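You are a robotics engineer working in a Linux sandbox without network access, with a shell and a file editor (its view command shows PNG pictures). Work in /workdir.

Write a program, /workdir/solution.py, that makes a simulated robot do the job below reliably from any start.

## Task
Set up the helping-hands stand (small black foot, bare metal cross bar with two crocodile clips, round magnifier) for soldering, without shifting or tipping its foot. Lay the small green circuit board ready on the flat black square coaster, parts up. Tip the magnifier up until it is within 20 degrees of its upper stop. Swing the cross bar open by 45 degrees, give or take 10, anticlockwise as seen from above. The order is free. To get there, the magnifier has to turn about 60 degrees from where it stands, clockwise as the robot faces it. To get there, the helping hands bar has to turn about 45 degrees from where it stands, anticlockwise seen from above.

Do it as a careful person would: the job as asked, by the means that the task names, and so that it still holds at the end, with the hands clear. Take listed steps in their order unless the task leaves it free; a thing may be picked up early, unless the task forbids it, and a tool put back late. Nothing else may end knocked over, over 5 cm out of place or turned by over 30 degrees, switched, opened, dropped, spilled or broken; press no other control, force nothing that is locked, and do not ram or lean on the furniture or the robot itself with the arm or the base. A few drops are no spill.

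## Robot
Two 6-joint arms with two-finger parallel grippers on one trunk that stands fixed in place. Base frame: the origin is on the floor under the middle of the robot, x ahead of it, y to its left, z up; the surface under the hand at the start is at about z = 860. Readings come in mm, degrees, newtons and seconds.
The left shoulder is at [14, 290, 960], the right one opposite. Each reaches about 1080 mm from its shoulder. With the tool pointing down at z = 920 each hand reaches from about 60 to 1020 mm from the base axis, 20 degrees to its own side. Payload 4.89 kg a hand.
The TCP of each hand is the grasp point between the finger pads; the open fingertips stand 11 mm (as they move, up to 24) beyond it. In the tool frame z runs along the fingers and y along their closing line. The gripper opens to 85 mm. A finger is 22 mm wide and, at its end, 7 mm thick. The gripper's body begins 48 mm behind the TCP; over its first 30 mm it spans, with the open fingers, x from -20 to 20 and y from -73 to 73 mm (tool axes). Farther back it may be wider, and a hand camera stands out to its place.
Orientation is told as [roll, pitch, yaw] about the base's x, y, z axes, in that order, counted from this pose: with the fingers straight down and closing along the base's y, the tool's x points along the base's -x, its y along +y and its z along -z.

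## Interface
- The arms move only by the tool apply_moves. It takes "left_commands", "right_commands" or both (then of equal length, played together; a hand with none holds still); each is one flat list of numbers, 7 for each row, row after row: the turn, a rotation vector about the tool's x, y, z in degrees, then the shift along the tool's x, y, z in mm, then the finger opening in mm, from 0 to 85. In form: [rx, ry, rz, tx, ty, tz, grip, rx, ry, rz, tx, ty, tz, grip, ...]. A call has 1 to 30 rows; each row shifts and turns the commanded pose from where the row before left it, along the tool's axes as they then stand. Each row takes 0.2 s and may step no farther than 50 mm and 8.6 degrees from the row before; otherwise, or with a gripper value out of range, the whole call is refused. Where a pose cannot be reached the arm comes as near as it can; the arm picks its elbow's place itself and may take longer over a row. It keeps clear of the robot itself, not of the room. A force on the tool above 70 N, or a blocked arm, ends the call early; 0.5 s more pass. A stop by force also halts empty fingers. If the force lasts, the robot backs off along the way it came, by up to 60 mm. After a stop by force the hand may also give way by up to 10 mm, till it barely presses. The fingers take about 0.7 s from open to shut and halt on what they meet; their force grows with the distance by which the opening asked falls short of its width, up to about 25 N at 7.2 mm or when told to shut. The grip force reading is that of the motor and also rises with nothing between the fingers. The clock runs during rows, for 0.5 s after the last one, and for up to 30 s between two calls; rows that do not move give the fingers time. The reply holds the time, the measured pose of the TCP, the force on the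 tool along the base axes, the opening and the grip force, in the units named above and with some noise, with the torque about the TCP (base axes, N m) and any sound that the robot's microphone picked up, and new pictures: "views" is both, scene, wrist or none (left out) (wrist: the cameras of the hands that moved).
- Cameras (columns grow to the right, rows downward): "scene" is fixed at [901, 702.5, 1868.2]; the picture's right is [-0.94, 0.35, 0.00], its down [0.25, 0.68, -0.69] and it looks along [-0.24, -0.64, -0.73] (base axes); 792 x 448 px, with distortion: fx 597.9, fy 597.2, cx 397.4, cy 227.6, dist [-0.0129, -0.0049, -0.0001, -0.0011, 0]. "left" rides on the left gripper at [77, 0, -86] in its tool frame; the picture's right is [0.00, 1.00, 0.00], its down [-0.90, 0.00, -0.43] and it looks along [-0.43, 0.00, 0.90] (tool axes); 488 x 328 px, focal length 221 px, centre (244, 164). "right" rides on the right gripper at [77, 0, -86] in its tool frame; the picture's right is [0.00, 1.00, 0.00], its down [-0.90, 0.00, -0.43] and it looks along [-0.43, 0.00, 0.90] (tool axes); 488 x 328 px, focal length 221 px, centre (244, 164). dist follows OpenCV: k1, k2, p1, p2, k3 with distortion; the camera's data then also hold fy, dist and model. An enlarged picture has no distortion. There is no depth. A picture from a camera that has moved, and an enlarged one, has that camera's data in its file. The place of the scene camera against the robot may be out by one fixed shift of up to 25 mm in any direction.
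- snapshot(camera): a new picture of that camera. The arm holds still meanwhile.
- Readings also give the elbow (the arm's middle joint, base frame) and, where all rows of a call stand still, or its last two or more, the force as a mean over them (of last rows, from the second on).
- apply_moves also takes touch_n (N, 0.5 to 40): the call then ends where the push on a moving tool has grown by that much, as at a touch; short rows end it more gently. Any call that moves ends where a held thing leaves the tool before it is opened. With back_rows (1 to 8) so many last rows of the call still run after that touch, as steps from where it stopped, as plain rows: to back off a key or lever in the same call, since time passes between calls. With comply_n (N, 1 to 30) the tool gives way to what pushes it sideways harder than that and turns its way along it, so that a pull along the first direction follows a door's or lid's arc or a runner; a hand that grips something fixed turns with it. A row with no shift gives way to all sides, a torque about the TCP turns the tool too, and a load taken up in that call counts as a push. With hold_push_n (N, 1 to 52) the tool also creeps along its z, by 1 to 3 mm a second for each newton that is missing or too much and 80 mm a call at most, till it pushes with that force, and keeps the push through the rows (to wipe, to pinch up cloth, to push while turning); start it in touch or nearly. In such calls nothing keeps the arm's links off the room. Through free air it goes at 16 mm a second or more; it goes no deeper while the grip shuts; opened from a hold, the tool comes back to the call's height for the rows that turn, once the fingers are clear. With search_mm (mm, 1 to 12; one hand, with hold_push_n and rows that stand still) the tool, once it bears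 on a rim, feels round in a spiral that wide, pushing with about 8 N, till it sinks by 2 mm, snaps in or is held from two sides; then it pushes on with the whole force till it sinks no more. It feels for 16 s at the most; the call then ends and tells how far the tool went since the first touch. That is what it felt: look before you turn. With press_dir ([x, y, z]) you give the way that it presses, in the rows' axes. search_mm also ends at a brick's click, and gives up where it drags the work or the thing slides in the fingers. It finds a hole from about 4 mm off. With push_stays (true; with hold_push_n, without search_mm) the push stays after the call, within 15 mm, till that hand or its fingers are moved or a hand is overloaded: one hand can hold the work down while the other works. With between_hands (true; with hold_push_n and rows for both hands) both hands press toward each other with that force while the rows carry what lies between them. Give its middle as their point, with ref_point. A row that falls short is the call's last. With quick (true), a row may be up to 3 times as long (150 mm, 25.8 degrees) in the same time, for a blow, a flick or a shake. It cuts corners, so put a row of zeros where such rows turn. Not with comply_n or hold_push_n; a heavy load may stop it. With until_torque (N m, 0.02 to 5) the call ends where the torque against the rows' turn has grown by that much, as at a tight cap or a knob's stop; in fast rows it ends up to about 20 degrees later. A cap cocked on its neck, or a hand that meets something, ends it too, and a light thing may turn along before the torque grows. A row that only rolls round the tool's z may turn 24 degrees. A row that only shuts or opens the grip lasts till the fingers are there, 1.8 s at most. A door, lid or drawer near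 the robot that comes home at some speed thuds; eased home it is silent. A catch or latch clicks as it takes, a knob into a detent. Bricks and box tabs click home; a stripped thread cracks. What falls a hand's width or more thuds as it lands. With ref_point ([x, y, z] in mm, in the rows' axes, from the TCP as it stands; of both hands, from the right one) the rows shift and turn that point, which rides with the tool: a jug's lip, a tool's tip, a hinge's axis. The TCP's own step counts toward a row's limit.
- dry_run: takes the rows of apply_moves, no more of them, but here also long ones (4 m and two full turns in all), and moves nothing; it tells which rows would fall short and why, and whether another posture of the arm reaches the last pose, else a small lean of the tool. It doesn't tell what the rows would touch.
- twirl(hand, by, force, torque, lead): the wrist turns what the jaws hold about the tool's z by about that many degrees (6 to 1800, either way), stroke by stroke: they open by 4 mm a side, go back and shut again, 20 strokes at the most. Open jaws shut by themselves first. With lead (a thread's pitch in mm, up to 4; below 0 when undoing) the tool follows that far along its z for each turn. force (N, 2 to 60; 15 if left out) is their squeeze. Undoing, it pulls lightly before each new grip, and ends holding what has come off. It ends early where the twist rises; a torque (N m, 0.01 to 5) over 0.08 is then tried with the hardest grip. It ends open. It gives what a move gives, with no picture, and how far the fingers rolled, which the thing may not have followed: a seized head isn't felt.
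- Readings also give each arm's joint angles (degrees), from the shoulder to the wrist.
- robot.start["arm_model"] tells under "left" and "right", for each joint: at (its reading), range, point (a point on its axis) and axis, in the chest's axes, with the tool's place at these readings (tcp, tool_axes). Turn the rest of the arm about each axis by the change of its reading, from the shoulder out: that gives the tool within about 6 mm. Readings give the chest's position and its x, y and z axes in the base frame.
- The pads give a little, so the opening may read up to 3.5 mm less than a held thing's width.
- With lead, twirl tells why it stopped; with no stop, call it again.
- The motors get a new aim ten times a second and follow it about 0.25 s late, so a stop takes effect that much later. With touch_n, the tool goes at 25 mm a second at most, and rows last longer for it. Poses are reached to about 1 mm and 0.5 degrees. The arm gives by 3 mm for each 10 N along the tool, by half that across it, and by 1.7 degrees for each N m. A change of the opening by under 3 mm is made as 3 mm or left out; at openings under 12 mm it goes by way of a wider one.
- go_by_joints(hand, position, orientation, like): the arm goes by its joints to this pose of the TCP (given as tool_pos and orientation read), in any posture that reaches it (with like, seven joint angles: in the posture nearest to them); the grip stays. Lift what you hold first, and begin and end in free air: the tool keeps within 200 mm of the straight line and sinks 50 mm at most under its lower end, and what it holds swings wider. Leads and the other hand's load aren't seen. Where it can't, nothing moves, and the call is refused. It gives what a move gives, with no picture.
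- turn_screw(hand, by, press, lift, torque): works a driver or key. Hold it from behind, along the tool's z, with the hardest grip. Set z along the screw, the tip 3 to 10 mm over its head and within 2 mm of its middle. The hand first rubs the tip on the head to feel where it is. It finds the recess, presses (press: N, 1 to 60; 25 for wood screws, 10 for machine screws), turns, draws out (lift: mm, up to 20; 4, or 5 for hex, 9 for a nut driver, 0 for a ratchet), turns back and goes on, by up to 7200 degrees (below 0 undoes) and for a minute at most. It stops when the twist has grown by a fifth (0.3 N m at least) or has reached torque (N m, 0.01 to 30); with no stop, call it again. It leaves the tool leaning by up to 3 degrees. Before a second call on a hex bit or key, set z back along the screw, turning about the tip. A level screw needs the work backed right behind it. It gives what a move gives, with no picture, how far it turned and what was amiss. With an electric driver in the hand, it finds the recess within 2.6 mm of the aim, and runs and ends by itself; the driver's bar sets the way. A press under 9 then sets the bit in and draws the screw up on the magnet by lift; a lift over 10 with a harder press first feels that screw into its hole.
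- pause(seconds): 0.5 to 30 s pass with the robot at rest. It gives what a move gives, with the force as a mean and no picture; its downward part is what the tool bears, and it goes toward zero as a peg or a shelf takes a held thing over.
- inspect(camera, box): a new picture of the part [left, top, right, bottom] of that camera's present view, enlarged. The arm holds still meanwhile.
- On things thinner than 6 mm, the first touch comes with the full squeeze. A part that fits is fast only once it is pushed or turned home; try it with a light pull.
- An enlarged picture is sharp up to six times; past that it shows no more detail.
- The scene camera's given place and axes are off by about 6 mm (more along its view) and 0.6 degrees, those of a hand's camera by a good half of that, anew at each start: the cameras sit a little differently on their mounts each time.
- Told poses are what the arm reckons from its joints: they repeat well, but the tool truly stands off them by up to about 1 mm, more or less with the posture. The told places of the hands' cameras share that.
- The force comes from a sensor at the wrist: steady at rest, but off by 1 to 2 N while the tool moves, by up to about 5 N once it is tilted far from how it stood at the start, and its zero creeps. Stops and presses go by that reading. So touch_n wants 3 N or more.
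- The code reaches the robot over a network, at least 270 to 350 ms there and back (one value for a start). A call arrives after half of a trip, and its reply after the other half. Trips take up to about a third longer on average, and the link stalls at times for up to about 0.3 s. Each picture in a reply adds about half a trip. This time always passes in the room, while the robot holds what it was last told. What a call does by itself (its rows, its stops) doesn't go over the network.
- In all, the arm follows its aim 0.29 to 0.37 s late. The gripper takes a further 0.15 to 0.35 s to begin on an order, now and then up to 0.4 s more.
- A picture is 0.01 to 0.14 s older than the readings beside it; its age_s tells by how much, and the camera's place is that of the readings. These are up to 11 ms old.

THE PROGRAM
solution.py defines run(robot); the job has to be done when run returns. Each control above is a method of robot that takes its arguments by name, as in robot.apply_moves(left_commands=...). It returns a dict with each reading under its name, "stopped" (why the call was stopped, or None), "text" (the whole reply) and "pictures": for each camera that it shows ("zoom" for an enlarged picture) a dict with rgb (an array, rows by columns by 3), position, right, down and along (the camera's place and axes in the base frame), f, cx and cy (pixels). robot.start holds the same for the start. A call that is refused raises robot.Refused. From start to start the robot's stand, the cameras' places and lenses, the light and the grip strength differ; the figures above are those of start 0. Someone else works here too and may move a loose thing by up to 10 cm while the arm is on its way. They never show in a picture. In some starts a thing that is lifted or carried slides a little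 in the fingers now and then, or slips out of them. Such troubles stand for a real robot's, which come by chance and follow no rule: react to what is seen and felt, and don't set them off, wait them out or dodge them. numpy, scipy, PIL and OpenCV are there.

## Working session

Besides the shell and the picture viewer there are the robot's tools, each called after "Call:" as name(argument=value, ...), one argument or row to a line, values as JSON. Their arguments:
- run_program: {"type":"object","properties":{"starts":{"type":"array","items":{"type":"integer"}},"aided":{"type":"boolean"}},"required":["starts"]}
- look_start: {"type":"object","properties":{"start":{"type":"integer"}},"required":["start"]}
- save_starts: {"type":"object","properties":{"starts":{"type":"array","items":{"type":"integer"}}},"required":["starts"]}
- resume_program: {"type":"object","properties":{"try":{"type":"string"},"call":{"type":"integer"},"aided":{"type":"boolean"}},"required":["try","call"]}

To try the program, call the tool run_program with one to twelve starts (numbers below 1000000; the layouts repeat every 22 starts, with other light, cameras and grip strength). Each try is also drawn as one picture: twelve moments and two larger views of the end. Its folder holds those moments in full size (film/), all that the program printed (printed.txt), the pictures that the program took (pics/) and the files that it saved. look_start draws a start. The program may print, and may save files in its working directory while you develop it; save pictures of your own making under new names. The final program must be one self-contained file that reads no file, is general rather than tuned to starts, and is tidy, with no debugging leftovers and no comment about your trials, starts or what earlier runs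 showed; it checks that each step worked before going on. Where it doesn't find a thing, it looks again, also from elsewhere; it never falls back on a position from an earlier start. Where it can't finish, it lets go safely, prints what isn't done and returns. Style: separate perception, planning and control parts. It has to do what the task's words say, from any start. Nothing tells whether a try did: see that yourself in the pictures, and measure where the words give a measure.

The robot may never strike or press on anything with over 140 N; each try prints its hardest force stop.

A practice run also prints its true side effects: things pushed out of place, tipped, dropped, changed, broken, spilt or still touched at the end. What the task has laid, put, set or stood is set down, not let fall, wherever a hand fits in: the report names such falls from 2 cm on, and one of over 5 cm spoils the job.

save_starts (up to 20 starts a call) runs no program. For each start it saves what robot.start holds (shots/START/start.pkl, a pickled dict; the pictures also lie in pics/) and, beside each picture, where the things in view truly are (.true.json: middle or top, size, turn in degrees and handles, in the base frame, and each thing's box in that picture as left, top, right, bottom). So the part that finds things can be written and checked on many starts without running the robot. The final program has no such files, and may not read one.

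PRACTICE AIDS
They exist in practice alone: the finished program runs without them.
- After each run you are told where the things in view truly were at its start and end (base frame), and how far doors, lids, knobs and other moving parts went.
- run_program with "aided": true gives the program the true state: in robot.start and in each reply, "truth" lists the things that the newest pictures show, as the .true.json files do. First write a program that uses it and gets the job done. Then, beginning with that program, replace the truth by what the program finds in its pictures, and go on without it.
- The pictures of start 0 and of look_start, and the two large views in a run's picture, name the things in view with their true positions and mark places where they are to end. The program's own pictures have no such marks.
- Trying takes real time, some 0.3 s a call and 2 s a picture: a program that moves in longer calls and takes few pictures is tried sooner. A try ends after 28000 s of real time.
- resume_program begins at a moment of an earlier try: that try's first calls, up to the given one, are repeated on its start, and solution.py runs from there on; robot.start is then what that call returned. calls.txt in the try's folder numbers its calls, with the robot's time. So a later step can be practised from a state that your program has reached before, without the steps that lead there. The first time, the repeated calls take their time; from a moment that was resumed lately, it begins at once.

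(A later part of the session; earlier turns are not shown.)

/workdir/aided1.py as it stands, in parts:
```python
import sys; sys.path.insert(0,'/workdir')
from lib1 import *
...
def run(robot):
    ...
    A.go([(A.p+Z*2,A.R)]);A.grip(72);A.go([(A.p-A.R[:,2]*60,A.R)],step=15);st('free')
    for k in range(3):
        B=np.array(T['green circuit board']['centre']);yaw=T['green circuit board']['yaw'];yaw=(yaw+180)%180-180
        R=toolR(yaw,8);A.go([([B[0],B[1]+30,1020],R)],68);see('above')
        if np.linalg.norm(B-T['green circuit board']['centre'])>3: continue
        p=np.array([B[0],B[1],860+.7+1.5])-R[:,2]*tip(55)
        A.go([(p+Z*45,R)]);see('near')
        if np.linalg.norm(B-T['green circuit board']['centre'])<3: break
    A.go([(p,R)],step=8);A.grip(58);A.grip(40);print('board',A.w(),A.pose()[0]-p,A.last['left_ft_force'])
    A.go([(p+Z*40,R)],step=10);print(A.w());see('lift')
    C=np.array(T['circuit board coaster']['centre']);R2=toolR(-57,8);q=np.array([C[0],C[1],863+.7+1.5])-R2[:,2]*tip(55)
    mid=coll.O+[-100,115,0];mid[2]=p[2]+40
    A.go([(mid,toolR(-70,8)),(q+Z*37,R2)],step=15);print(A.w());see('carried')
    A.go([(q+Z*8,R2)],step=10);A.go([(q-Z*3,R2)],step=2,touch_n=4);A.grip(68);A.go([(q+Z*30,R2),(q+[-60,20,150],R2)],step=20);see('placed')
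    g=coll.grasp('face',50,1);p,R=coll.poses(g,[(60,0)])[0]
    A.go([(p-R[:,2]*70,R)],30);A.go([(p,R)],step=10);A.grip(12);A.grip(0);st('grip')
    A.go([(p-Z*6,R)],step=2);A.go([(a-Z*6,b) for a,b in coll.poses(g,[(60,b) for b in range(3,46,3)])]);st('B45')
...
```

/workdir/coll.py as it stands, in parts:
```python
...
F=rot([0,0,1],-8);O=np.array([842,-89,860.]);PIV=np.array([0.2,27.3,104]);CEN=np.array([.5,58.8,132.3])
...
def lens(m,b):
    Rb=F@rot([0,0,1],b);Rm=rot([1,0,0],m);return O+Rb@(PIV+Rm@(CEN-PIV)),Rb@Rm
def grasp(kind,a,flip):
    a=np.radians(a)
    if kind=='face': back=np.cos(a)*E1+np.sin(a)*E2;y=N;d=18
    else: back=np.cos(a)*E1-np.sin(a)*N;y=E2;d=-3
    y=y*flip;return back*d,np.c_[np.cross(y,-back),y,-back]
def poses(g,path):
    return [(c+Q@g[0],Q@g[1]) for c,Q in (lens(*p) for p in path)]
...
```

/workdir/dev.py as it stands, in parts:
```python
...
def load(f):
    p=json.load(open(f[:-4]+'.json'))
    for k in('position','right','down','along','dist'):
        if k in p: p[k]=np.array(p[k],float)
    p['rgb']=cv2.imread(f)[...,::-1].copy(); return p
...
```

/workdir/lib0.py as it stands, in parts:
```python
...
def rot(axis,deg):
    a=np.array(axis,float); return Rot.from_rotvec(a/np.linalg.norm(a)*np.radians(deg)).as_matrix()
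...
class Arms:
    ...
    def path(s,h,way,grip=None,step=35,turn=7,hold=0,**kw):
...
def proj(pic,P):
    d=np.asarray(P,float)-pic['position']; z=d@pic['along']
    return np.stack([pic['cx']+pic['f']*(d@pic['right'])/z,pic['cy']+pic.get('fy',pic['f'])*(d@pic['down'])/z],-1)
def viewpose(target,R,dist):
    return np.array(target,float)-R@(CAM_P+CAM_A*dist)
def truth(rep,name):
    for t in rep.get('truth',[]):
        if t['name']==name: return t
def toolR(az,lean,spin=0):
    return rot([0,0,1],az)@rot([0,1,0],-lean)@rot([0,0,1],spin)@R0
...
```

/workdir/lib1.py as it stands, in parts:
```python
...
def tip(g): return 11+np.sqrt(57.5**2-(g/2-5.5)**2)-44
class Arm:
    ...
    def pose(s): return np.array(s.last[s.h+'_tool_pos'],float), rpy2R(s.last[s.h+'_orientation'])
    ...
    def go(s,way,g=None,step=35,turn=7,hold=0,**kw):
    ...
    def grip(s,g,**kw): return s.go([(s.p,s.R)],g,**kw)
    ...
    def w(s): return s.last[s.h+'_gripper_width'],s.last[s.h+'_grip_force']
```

Call:
resume_program(
  try="009_start10",
  call=34,
  aided=true,
)

```text
start 10: the program ran to its end; ended at 174 s after 55 calls; force stops 0; side effects: magnifier is still touched; picture: runs/011_start10/film.png
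truly, at the start (base frame, mm): green circuit board middle [675.0, -130.0, 867.0], turned -90.0 degrees; circuit board coaster middle [821.0, 53.0, 861.0], turned -57.0 degrees; magnifier middle [800.0, -32.0, 992.0], turned to -0.0 degrees (shut -40.0, open 70.0); helping hands bar middle [792.0, -81.0, 942.0], turned to 0.0 degrees (shut -90.0, open 90.0); emergency stop button middle [606.0, 173.0, 925.0], slid to 0.0 (shut 0.0, open 5.0); laptop lid middle [628.0, -373.0, 985.0], turned to 101.8 degrees (shut 0.0, open 135.0); emergency stop switch middle [606.0, 173.0, 887.0], turned -96.0 degrees; fuse holder middle [530.0, 218.0, 876.0], turned -20.0 degrees; rig wire middle [513.0, 98.0, 879.0]; z key middle [494.0, -285.0, 871.0], slid to -0.0 (shut 0.0, open 1.0); menu key middle [474.0, -285.0, 871.0], slid to -0.0 (shut 0.0, open 1.0); fn key middle [474.0, -265.0, 871.0], slid to -0.0 (shut 0.0, open 1.0); rig wire middle [518.0, 97.0, 879.0]; shift key middle [494.0, -254.0, 871.0], slid to -0.0 (shut 0.0, open 1.0); a key middle [513.0, -275.0, 871.0], slid to -0.0 (shut 0.0, open 1.0); x key middle [494.0, -304.0, 871.0], slid to -0.0 (shut 0.0, open 1.0)
truly, at the end (base frame, mm): green circuit board middle [821.0, 53.0, 870.0], turned -57.0 degrees; circuit board coaster middle [821.0, 53.0, 861.0], turned -57.0 degrees; magnifier middle [795.0, -74.0, 1005.0], turned to 60.2 degrees (shut -40.0, open 70.0); helping hands bar middle [792.0, -83.0, 942.0], turned to -2.3 degrees (shut -90.0, open 90.0); crocodile clip jaw middle [804.0, -96.0, 952.0], turned to -0.0 degrees (shut 0.0, open 25.0); crocodile clip middle [803.0, -103.0, 948.0], turned to -1.1 degrees (shut -50.0, open 50.0); crocodile clip middle [777.0, -38.0, 919.0], turned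 to -0.6 degrees (shut -50.0, open 50.0); crocodile clip jaw middle [772.0, -33.0, 919.0], turned to -0.0 degrees (shut 0.0, open 25.0); helping hands stand middle [792.0, -90.0, 893.0], turned -97.0 degrees; sleeve offcut middle [749.0, -11.0, 861.0], turned -45.0 degrees; brass wool tin middle [750.0, -160.0, 876.0], turned -90.0 degrees; test lead middle [875.0, -240.0, 1020.0]; wire spool middle [845.0, -211.0, 898.0], turned -82.0 degrees; motor shaft middle [735.0, 64.0, 872.0], turned to -0.0 degrees (shut 0.0, open 360.0); rig wire middle [681.0, 66.0, 901.0]; empty bag middle [914.0, 3.0, 872.0], turned -152.0 degrees
truly, parts that move: magnifier turns from -40 (shut) to 70 (open) degrees: -0 at the start, -0.3 to 60.9 on the way, 60.2 at the end; helping hands bar turns from -90 (shut) to 90 (open) degrees: 0 at the start, -2.3 to 1.1 on the way, -2.3 at the end; emergency stop button slides from 0 (shut) to 5 (open) mm: 0 at the start, 0 to 0 on the way, 0 at the end; laptop lid turns from 0 (shut) to 135 (open) degrees: 101.8 at the start, 101.8 to 101.8 on the way, 101.8 at the end; z key slides from 0 (shut) to 1 (open) mm: -0 at the start, -0 to -0 on the way, -0 at the end; menu key slides from 0 (shut) to 1 (open) mm: -0 at the start, -0 to -0 on the way, -0 at the end; fn key slides from 0 (shut) to 1 (open) mm: -0 at the start, -0 to -0 on the way, -0 at the end; shift key slides from 0 (shut) to 1 (open) mm: -0 at the start, -0 to -0 on the way, -0 at the end
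-0.21  0.33]
0.5 [-3.7  -0.8   1.4   0.1  -0.19  0.34]
1.5 [-4.   -0.9   1.2   0.1  -0.24  0.37]
1.5 [-3.6  -0.6   1.4   0.09 -0.19  0.33]
1.5 [-3.9  -0.3   0.8   0.01 -0.25  0.33]
4 [-3.9  -0.3   1.    0.02 -0.25  0.33]
4 [-3.7  -0.6   1.2   0.07 -0.2   0.33]
4 [-3.7  -0.3   1.    0.03 -0.21  0.31]
0 [-4.2  -0.9   0.7   0.08 -0.32  0.39] [-4.2 -0.9  0.7] [ 0.08 -0.32  0.39] [-0.18  0.47  0.17]
22 [-4.5  -1.1  -0.2   0.02 -0.42  0.34] [-4.58  0.67 -0.2 ] [-0.14 -0.4   0.34] [-0.35  0.19 -0.03]
45 [-4.5  -1.6   0.6   0.09 -0.37  0.21] [-4.31  2.05  0.6 ] [-0.2  -0.33  0.21] [-0.3   0.33  0.17]
22 [-5.3  -1.2   0.6   0.05 -0.44  0.36] [-5.36  0.87  0.6 ] [-0.12 -0.43  0.36] [-0.55  0.49 -0.43]
0 [-3.9  -0.4   1.    0.03 -0.25  0.31] [-3.9 -0.4  1. ] [ 0.03 -0.25  0.31] [-0.38  0.07 -0.13]
zero [-3.9  -0.5   1.2   0.06 -0.25  0.33]
grip [ 0.6  -0.3   0.1  -0.07 -0.2  -0.02] cop [104. -19.] Mz -36 dp [-0.2 -0.1 -0.2] dr [ 0.  -0.5 -0.1]
 59.4 0.5 foot -1.7 [793.0, -88.0, 939.0] [0.02, 0.0]
press [-2.3  -0.3  15.4  -0.07 -0.24  0.  ] cop [36. 27.] Mz 66 dp [-1.4  0.6 -0.6] dr [-0.2 -1.  -0.1]
 59.5 -0.1 foot -1.1 [793.0, -88.0, 939.0] [0.01, 0.0]
(-1, 0) [-1.2  -0.5  15.   -0.12 -0.35 -0.03] cop [32. 25.] Mz 6 dp [-2.   0.5 -0.9] dr [-0.3 -1.3 -0.2]
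(-2, 0) [ 1.3  -0.5  15.5  -0.06 -0.41  0.02] cop [ 9. 29.] Mz -14 dp [-2.4  0.2 -0.8] dr [-0.2 -1.4 -0. ]
(-3, 0) [ 2.4  -0.4  15.5  -0.05 -0.38  0.04] cop [-5. 29.] Mz -25 dp [-2.6  0.3 -0.9] dr [-0.2 -1.5  0. ]
(-4, 0) [ 2.   -1.1  15.5  -0.05 -0.44  0.08] cop [ 2. 36.] Mz 30 dp [-3.6  0.3 -1.1] dr [-0.2 -1.5  0. ]
(-2, 0) [-2.1  -0.1  14.9  -0.16 -0.5   0.05] cop [51. 19.] Mz 110 dp [-3.1  0.6 -1.1] dr [-0.4 -1.4 -0.2]
(-2, -1) [-2.1   1.2  15.2  -0.01 -0.49  0.05] cop [49. 15.] Mz 102 dp [-3.   0.  -1.1] dr [-0.  -1.4 -0.1]
(-2, -2) [-2.1   2.7  15.7   0.07 -0.4   0.01] cop [42.  4.] Mz 55 dp [-2.5 -0.4 -0.9] dr [ 0.  -1.3 -0.1]
(-2, -3) [-1.8   3.4  15.    0.05 -0.47  0.02] cop [45. -6.] Mz 52 dp [-2.7 -0.7 -1. ] dr [ 0.2 -1.3 -0. ]
(-2, -4) [-1.4   4.6  16.3   0.23 -0.33  0.01] cop [29. -4.] Mz 27 dp [-2.2 -1.2 -0.9] dr [ 0.3 -1.3  0.1]
(-2, -6) [-1.2   5.7  15.6   0.35 -0.33  0.07] cop [ 29. -10.] Mz 75 dp [-2.3 -2.2 -1. ] dr [ 0.6 -1.3  0.2]
(-2, -8) [-1.9   5.6  16.    0.42 -0.3   0.1 ] cop [33. -5.] Mz 122 dp [-2.  -3.7 -0.8] dr [ 0.5 -1.2  0.2]
(-2, -3) [-1.2   0.1  16.1  -0.1  -0.44 -0.04] cop [34. 18.] Mz -10 dp [-2.8 -2.5 -1.1] dr [-0.2 -1.4 -0.1]
 60.2 -2.3 foot 1.7 [792.0, -91.0, 939.0] [0.01, 0.0]
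```

```bash
cd /workdir; cat > solution.py <<'E'
import sys; sys.path.insert(0,'/workdir')
from lib1 import *
np.set_printoptions(precision=1,suppress=True)
def run(robot):
    A=Arm(robot,'left');A.g=30
    O=np.array([791.5,-88.7,860.]);F=rot(Z,-8)
    def st():
        r=robot.snapshot(camera='scene');m=truth(r,'magnifier');b=truth(r,'helping hands bar');return m['now'],b['now'],b['pivot'][:2],b['axis'][:2]
    def W(t=1):
        A.last=robot.pause(seconds=t);return np.r_[A.last['left_ft_force']]
    p0,R0_=A.p+[-2.3,0,0],rot([0,1,0],-1.4)@A.R
    def at(a,d=0,u=0,v=0):
        Q=rot(Z,a);return O+Q@(p0+F@[u,v,-d]-O),rot([.35,1,0],.06*d)@Q@R0_
    print(st());A.go([at(0)]);w0=W();A.grip(12);A.grip(0);s=st();print(s,A.pose()[0]-p0)
    def rep(a): return '%s F %s dp %s'%(st(),rot(Z,8-a)@(W()-w0),rot(Z,8-a)@(A.pose()[0]-at(a)[0]))
    for d,u,v,rate in((10,0,-2,3),(10,1.5,-2,3),(10,-1.5,-2,3),(14,0,-3,3),(10,0,-2,7.5)):
        A.go([at(0,d,u,v)],step=2);print((d,u,v,rate),rep(0))
        A.go([at(a,d,u,v) for a in np.arange(rate,45.1,rate)],turn=8.5);print('  45',rep(45))
        A.go([at(a,d,u,v) for a in np.arange(45-rate,-.1,-rate)],turn=8.5)
    A.go([at(0)],step=2);A.grip(30);print(st())
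E
```

```text
(no output)
```

Call:
resume_program(
  try="009_start10",
  call=34,
  aided=true,
)

```text
start 10: the program ran to its end; ended at 138 s after 44 calls; force stops 0; side effects: none; picture: runs/012_start10/film.png
truly, at the start (base frame, mm): green circuit board middle [675.0, -130.0, 867.0], turned -90.0 degrees; circuit board coaster middle [821.0, 53.0, 861.0], turned -57.0 degrees; magnifier middle [800.0, -32.0, 992.0], turned to -0.0 degrees (shut -40.0, open 70.0); helping hands bar middle [792.0, -81.0, 942.0], turned to 0.0 degrees (shut -90.0, open 90.0); emergency stop button middle [606.0, 173.0, 925.0], slid to 0.0 (shut 0.0, open 5.0); laptop lid middle [628.0, -373.0, 985.0], turned to 101.8 degrees (shut 0.0, open 135.0); emergency stop switch middle [606.0, 173.0, 887.0], turned -96.0 degrees; fuse holder middle [530.0, 218.0, 876.0], turned -20.0 degrees; rig wire middle [513.0, 98.0, 879.0]; z key middle [494.0, -285.0, 871.0], slid to -0.0 (shut 0.0, open 1.0); menu key middle [474.0, -285.0, 871.0], slid to -0.0 (shut 0.0, open 1.0); fn key middle [474.0, -265.0, 871.0], slid to -0.0 (shut 0.0, open 1.0); rig wire middle [518.0, 97.0, 879.0]; shift key middle [494.0, -254.0, 871.0], slid to -0.0 (shut 0.0, open 1.0); a key middle [513.0, -275.0, 871.0], slid to -0.0 (shut 0.0, open 1.0); x key middle [494.0, -304.0, 871.0], slid to -0.0 (shut 0.0, open 1.0)
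truly, at the end (base frame, mm): green circuit board middle [821.0, 53.0, 870.0], turned -57.0 degrees; circuit board coaster middle [821.0, 53.0, 861.0], turned -57.0 degrees; magnifier middle [795.0, -73.0, 1005.0], turned to 61.2 degrees (shut -40.0, open 70.0); helping hands bar middle [793.0, -82.0, 942.0], turned to -2.3 degrees (shut -90.0, open 90.0); crocodile clip jaw middle [804.0, -94.0, 952.0], turned to -0.0 degrees (shut 0.0, open 25.0); crocodile clip middle [803.0, -101.0, 948.0], turned to -1.4 degrees (shut -50.0, open 50.0); crocodile clip middle [778.0, -37.0, 919.0], turned to -0.8 degrees (shut -50.0, open 50.0); crocodile clip jaw middle [772.0, -31.0, 919.0], turned to -0.0 degrees (shut 0.0, open 25.0); helping hands stand middle [793.0, -88.0, 893.0], turned -96.0 degrees; sleeve offcut middle [749.0, -11.0, 861.0], turned -45.0 degrees; brass wool tin middle [750.0, -160.0, 876.0], turned -90.0 degrees; test lead middle [875.0, -240.0, 1020.0]; motor shaft middle [735.0, 64.0, 872.0], turned to -0.0 degrees (shut 0.0, open 360.0); wire spool middle [845.0, -211.0, 898.0], turned -82.0 degrees; rig wire middle [681.0, 66.0, 901.0]; empty bag middle [914.0, 3.0, 872.0], turned -152.0 degrees
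truly, parts that move: magnifier turns from -40 (shut) to 70 (open) degrees: -0 at the start, -0 to 61.7 on the way, 61.2 at the end; helping hands bar turns from -90 (shut) to 90 (open) degrees: 0 at the start, -4.1 to 42.4 on the way, -2.3 at the end; emergency stop button slides from 0 (shut) to 5 (open) mm: 0 at the start, 0 to 0 on the way, 0 at the end; laptop lid turns from 0 (shut) to 135 (open) degrees: 101.8 at the start, 101.8 to 101.8 on the way, 101.8 at the end; z key slides from 0 (shut) to 1 (open) mm: -0 at the start, -0 to -0 on the way, -0 at the end; menu key slides from 0 (shut) to 1 (open) mm: -0 at the start, -0 to -0 on the way, -0 at the end; fn key slides from 0 (shut) to 1 (open) mm: -0 at the start, -0 to -0 on the way, -0 at the end; shift key slides from 0 (shut) to 1 (open) mm: -0 at the start, -0 to -0 on the way, -0 at the end
(60.3, 0.1, [792.0, -89.0], [0.0, 0.0])
(60.0, 0.1, [792.0, -88.0], [0.01, 0.0]) [-0.4  0.8 -0.2]
(10, 0, -2, 3) (60.6, -0.0, [792.0, -88.0], [0.0, 0.0]) F [-1.6  2.7 15.5] dp [-1.  -0.3 -0.4]
  45 (60.3, 42.4, [793.0, -89.0], [0.0, 0.01]) F [-2.   0.1 15.1] dp [-0.7 -1.  -0.3]
(10, 1.5, -2, 3) (60.3, -2.1, [793.0, -90.0], [0.0, 0.0]) F [-1.6 -0.  15.7] dp [-0.3 -0.7 -0.4]
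  45 (61.2, 39.9, [794.0, -89.0], [0.0, 0.02]) F [-2.7 -0.7 15.1] dp [ 1.4 -1.2  0.1]
(10, -1.5, -2, 3) (60.6, -3.3, [794.0, -90.0], [0.0, 0.01]) F [ 4.  -0.4 15.6] dp [-0.2 -0.8 -0.5]
  45 (60.8, 41.8, [793.0, -90.0], [0.0, 0.01]) F [-0.3 -2.1 13.9] dp [-1.  -1.  -0.2]
(14, 0, -3, 3) (60.7, -1.8, [793.0, -90.0], [0.0, 0.0]) F [-1.2  0.1 20.1] dp [-0.5 -2.  -0.3]
  45 (61.5, 40.6, [794.0, -90.0], [0.0, 0.02]) F [-2.4 -0.6 20.2] dp [ 0.3 -1.6 -0.2]
(10, 0, -2, 7.5) (61.4, -3.4, [794.0, -90.0], [0.0, 0.02]) F [ 1.3 -1.1 13. ] dp [-0.1 -0.1 -0.5]
  45 (61.3, 40.2, [794.0, -89.0], [0.0, 0.02]) F [-0.4 -1.7 13.6] dp [ 0.6 -1.1 -0.2]
(61.2, -2.3, [793.0, -90.0], [0.0, 0.0])
```

```bash
cd /workdir; python3 - <<'E'
import pickle,numpy as np,json
V=pickle.load(open('runs/005_start0/views.pkl','rb'))
for v in V[6:9]: print(v[1],{k:(np.round(x,3).tolist() if k!='rgb' and not isinstance(x,str) else None) for k,x in v[3].items()})
for s in range(40):
    t=json.load(open(f'shots/{s}/pics/000_scene.true.json'));t=t if isinstance(t,list) else t.get('things',t)
    b=[x for x in t if x['name']=='green circuit board'];print(s,b and (b[0]['centre']),end='; ')
E
cat > collect.py <<'E'
import sys; sys.path.insert(0,'/workdir')
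from lib1 import *
import coll
def run(robot):
    A=Arm(robot,'left');B_=Arm(robot,'right');T={};out=[]
    def upd(r):
        for t in r.get('truth',[]): T[t['name']]=t
    def keep(tag,kind,pic): out.append((tag,kind,pic,{k:T.get(k) for k in('green circuit board','circuit board coaster','helping hands stand','magnifier','helping hands bar')}))
    def snap(tag):
        r=robot.snapshot(camera='left');upd(r);keep(tag,'full',r['pictures']['left']);return r['pictures']['left']
    def zoom(tag,kind,pic,target,half):
        u=proj(pic,target);k=half*pic['f']/((np.array(target)-pic['position'])@pic['along'])
        box=[max(0,u[0]-k*1.49),max(0,u[1]-k),min(488,u[0]+k*1.49),min(328,u[1]+k)]
        keep(tag,kind,robot.inspect(camera='left',box=[int(b) for b in box])['pictures']['zoom'])
    def standviews(tag,m,b,poses):
        for az,lean in poses:
            R=toolR(az,lean);A.go([(viewpose(coll.O+[0,15,85],R,240),R)],85);pic=snap(tag)
            zoom(tag,'foot',pic,coll.O+[0,0,10],40);zoom(tag,'ring',pic,coll.lens(m,b)[0],40)
    upd(robot.start);keep('start','full',robot.start['pictures']['left'])
    B_.go([([380,-380,1260],B_.R)])
    for p,R in(([600,160,1180],toolR(0,10,50)),([620,60,1160],toolR(0,15)),([640,60,1160],toolR(0,10,-70))):
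        A.go([(p,R)]);snap('survey')
    coll.O=np.array([*T['helping hands bar']['pivot'][:2],860.])
    standviews('s0',0,0,((-95,15),(-80,38),(-45,10),(-10,20),(-8,42)))
    g=coll.grasp('edge',35,1);p,R=coll.poses(g,[(0,0)])[0]
    A.go([(p-R[:,2]*50,R)],72);snap('pre_edge')
    A.go([(p,R)],step=10);A.grip(58);A.grip(44)
    A.go([(p-Z*2,R)]+[(a-Z*2,b) for a,b in coll.poses(g,[(m,0) for m in range(3,61,3)])])
    A.go([(A.p+Z*2,A.R)]);A.grip(72);A.go([(A.p-A.R[:,2]*70,A.R)],step=15)
    standviews('s1',60,0,((-10,30),(-45,15),(-85,30)))
    B=np.array(T['green circuit board']['centre']);yaw=T['green circuit board']['yaw'];yaw=(yaw+180)%180-180
    R=toolR(yaw,8);A.go([([B[0],B[1]+30,1020],R)],68);pic=snap('board');zoom('board','board',pic,B,55)
    p=np.array([B[0],B[1],860+.7+1.5])-R[:,2]*tip(55)
    A.go([(p+Z*45,R)]);snap('near')
    A.go([(p,R)],step=8);A.grip(58);A.grip(40)
    A.go([(p+Z*40,R)],step=10);snap('held')
    C=np.array(T['circuit board coaster']['centre']);R2=toolR(-57,8);q=np.array([C[0],C[1],863+.7+1.5])-R2[:,2]*tip(55)
    mid=coll.O+[-100,115,0];mid[2]=p[2]+40
    A.go([(mid,toolR(-70,8))],step=15);snap('held');A.go([(q+Z*37,R2)],step=15);snap('held');print(A.w(),T['green circuit board'])
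    A.go([(q+Z*8,R2)],step=10);A.go([(q-Z*3,R2)],step=2,touch_n=4);A.grip(68);A.go([(q+Z*30,R2),(q+[-20,30,140],R2)],step=20);pic=snap('placed');zoom('placed','board',pic,C,70)
    g=coll.grasp('face',50,1);p,R=coll.poses(g,[(60,0)])[0]
    A.go([(p-R[:,2]*70,R)],30);A.go([(p,R)],step=10);pic=snap('pre_face');zoom('pre_face','ring',pic,coll.lens(60,0)[0],36);A.grip(12);A.grip(0)
    def at(a,d,v):
        Q=rot(Z,a);return coll.O+Q@(p+coll.F@[0,v,-d]-coll.O),rot([.35,1,0],.06*d)@Q@R
    A.go([at(0,5,-1),at(0,10,-2)]+[at(a,10,-2) for a in np.linspace(0,46,8)[1:]]+[at(46,10,-2),at(46,5,-1),at(46,0,0)],turn=8.5)
    A.grip(30);A.go([(A.p-A.R[:,2]*80,A.R)],step=15)
    standviews('s2',60,45,((-10,30),(-45,15),(-85,30)))
    print([T[k] for k in('helping hands stand','helping hands bar')])
    pickle.dump(out,open('views.pkl','wb'))
E
cp collect.py solution.py
```

```text
full {'position': [682.2, -41.4, 1106.0], 'right': [0.174, 0.985, -0.004], 'down': [0.686, -0.118, 0.718], 'along': [0.706, -0.128, -0.696], 'f': 221.3, 'cx': 244.0, 'cy': 164.0, 'age_s': 0.051, 'rgb': None}
zoom {'position': [682.4, -41.3, 1106.3], 'right': [0.174, 0.985, -0.004], 'down': [0.686, -0.118, 0.718], 'along': [0.706, -0.128, -0.696], 'f': 1058.7, 'cx': 301.4, 'cy': 321.9, 'age_s': 0.023, 'rgb': None}
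zoom {'position': [682.4, -41.3, 1106.3], 'right': [0.174, 0.985, -0.004], 'down': [0.686, -0.118, 0.718], 'along': [0.707, -0.128, -0.696], 'f': 915.1, 'cx': 281.2, 'cy': 182.6, 'age_s': 0.029, 'rgb': None}
0 [725.0, -130.0, 867.0]; 1 [725.0, -80.0, 867.0]; 2 [675.0, -130.0, 867.0]; 3 [725.0, -30.0, 867.0]; 4 [725.0, -130.0, 867.0]; 5 [725.0, -80.0, 867.0]; 6 [675.0, -130.0, 867.0]; 7 [725.0, -30.0, 867.0]; 8 [725.0, -130.0, 867.0]; 9 [725.0, -80.0, 867.0]; 10 [675.0, -130.0, 867.0]; 11 [725.0, -30.0, 867.0]; 12 [725.0, -130.0, 867.0]; 13 [725.0, -80.0, 867.0]; 14 [675.0, -130.0, 867.0]; 15 [725.0, -30.0, 867.0]; 16 [725.0, -130.0, 867.0]; 17 [725.0, -80.0, 867.0]; 18 [675.0, -130.0, 867.0]; 19 [725.0, -30.0, 867.0]; 20 [675.0, -130.0, 867.0]; 21 [725.0, -30.0, 867.0]; 22 [725.0, -130.0, 867.0]; 23 [725.0, -80.0, 867.0]; 24 [675.0, -130.0, 867.0]; 25 [725.0, -30.0, 867.0]; 26 [725.0, -130.0, 867.0]; 27 [725.0, -80.0, 867.0]; 28 [675.0, -130.0, 867.0]; 29 [725.0, -30.0, 867.0]; 30 [725.0, -130.0, 867.0]; 31 [725.0, -80.0, 867.0]; 32 [675.0, -130.0, 867.0]; 33 [725.0, -30.0, 867.0]; 34 [725.0, -130.0, 867.0]; 35 [725.0, -80.0, 867.0]; 36 [675.0, -130.0, 867.0]; 37 [725.0, -30.0, 867.0]; 38 [725.0, -130.0, 867.0]; 39 [725.0, -80.0, 867.0]; 
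```

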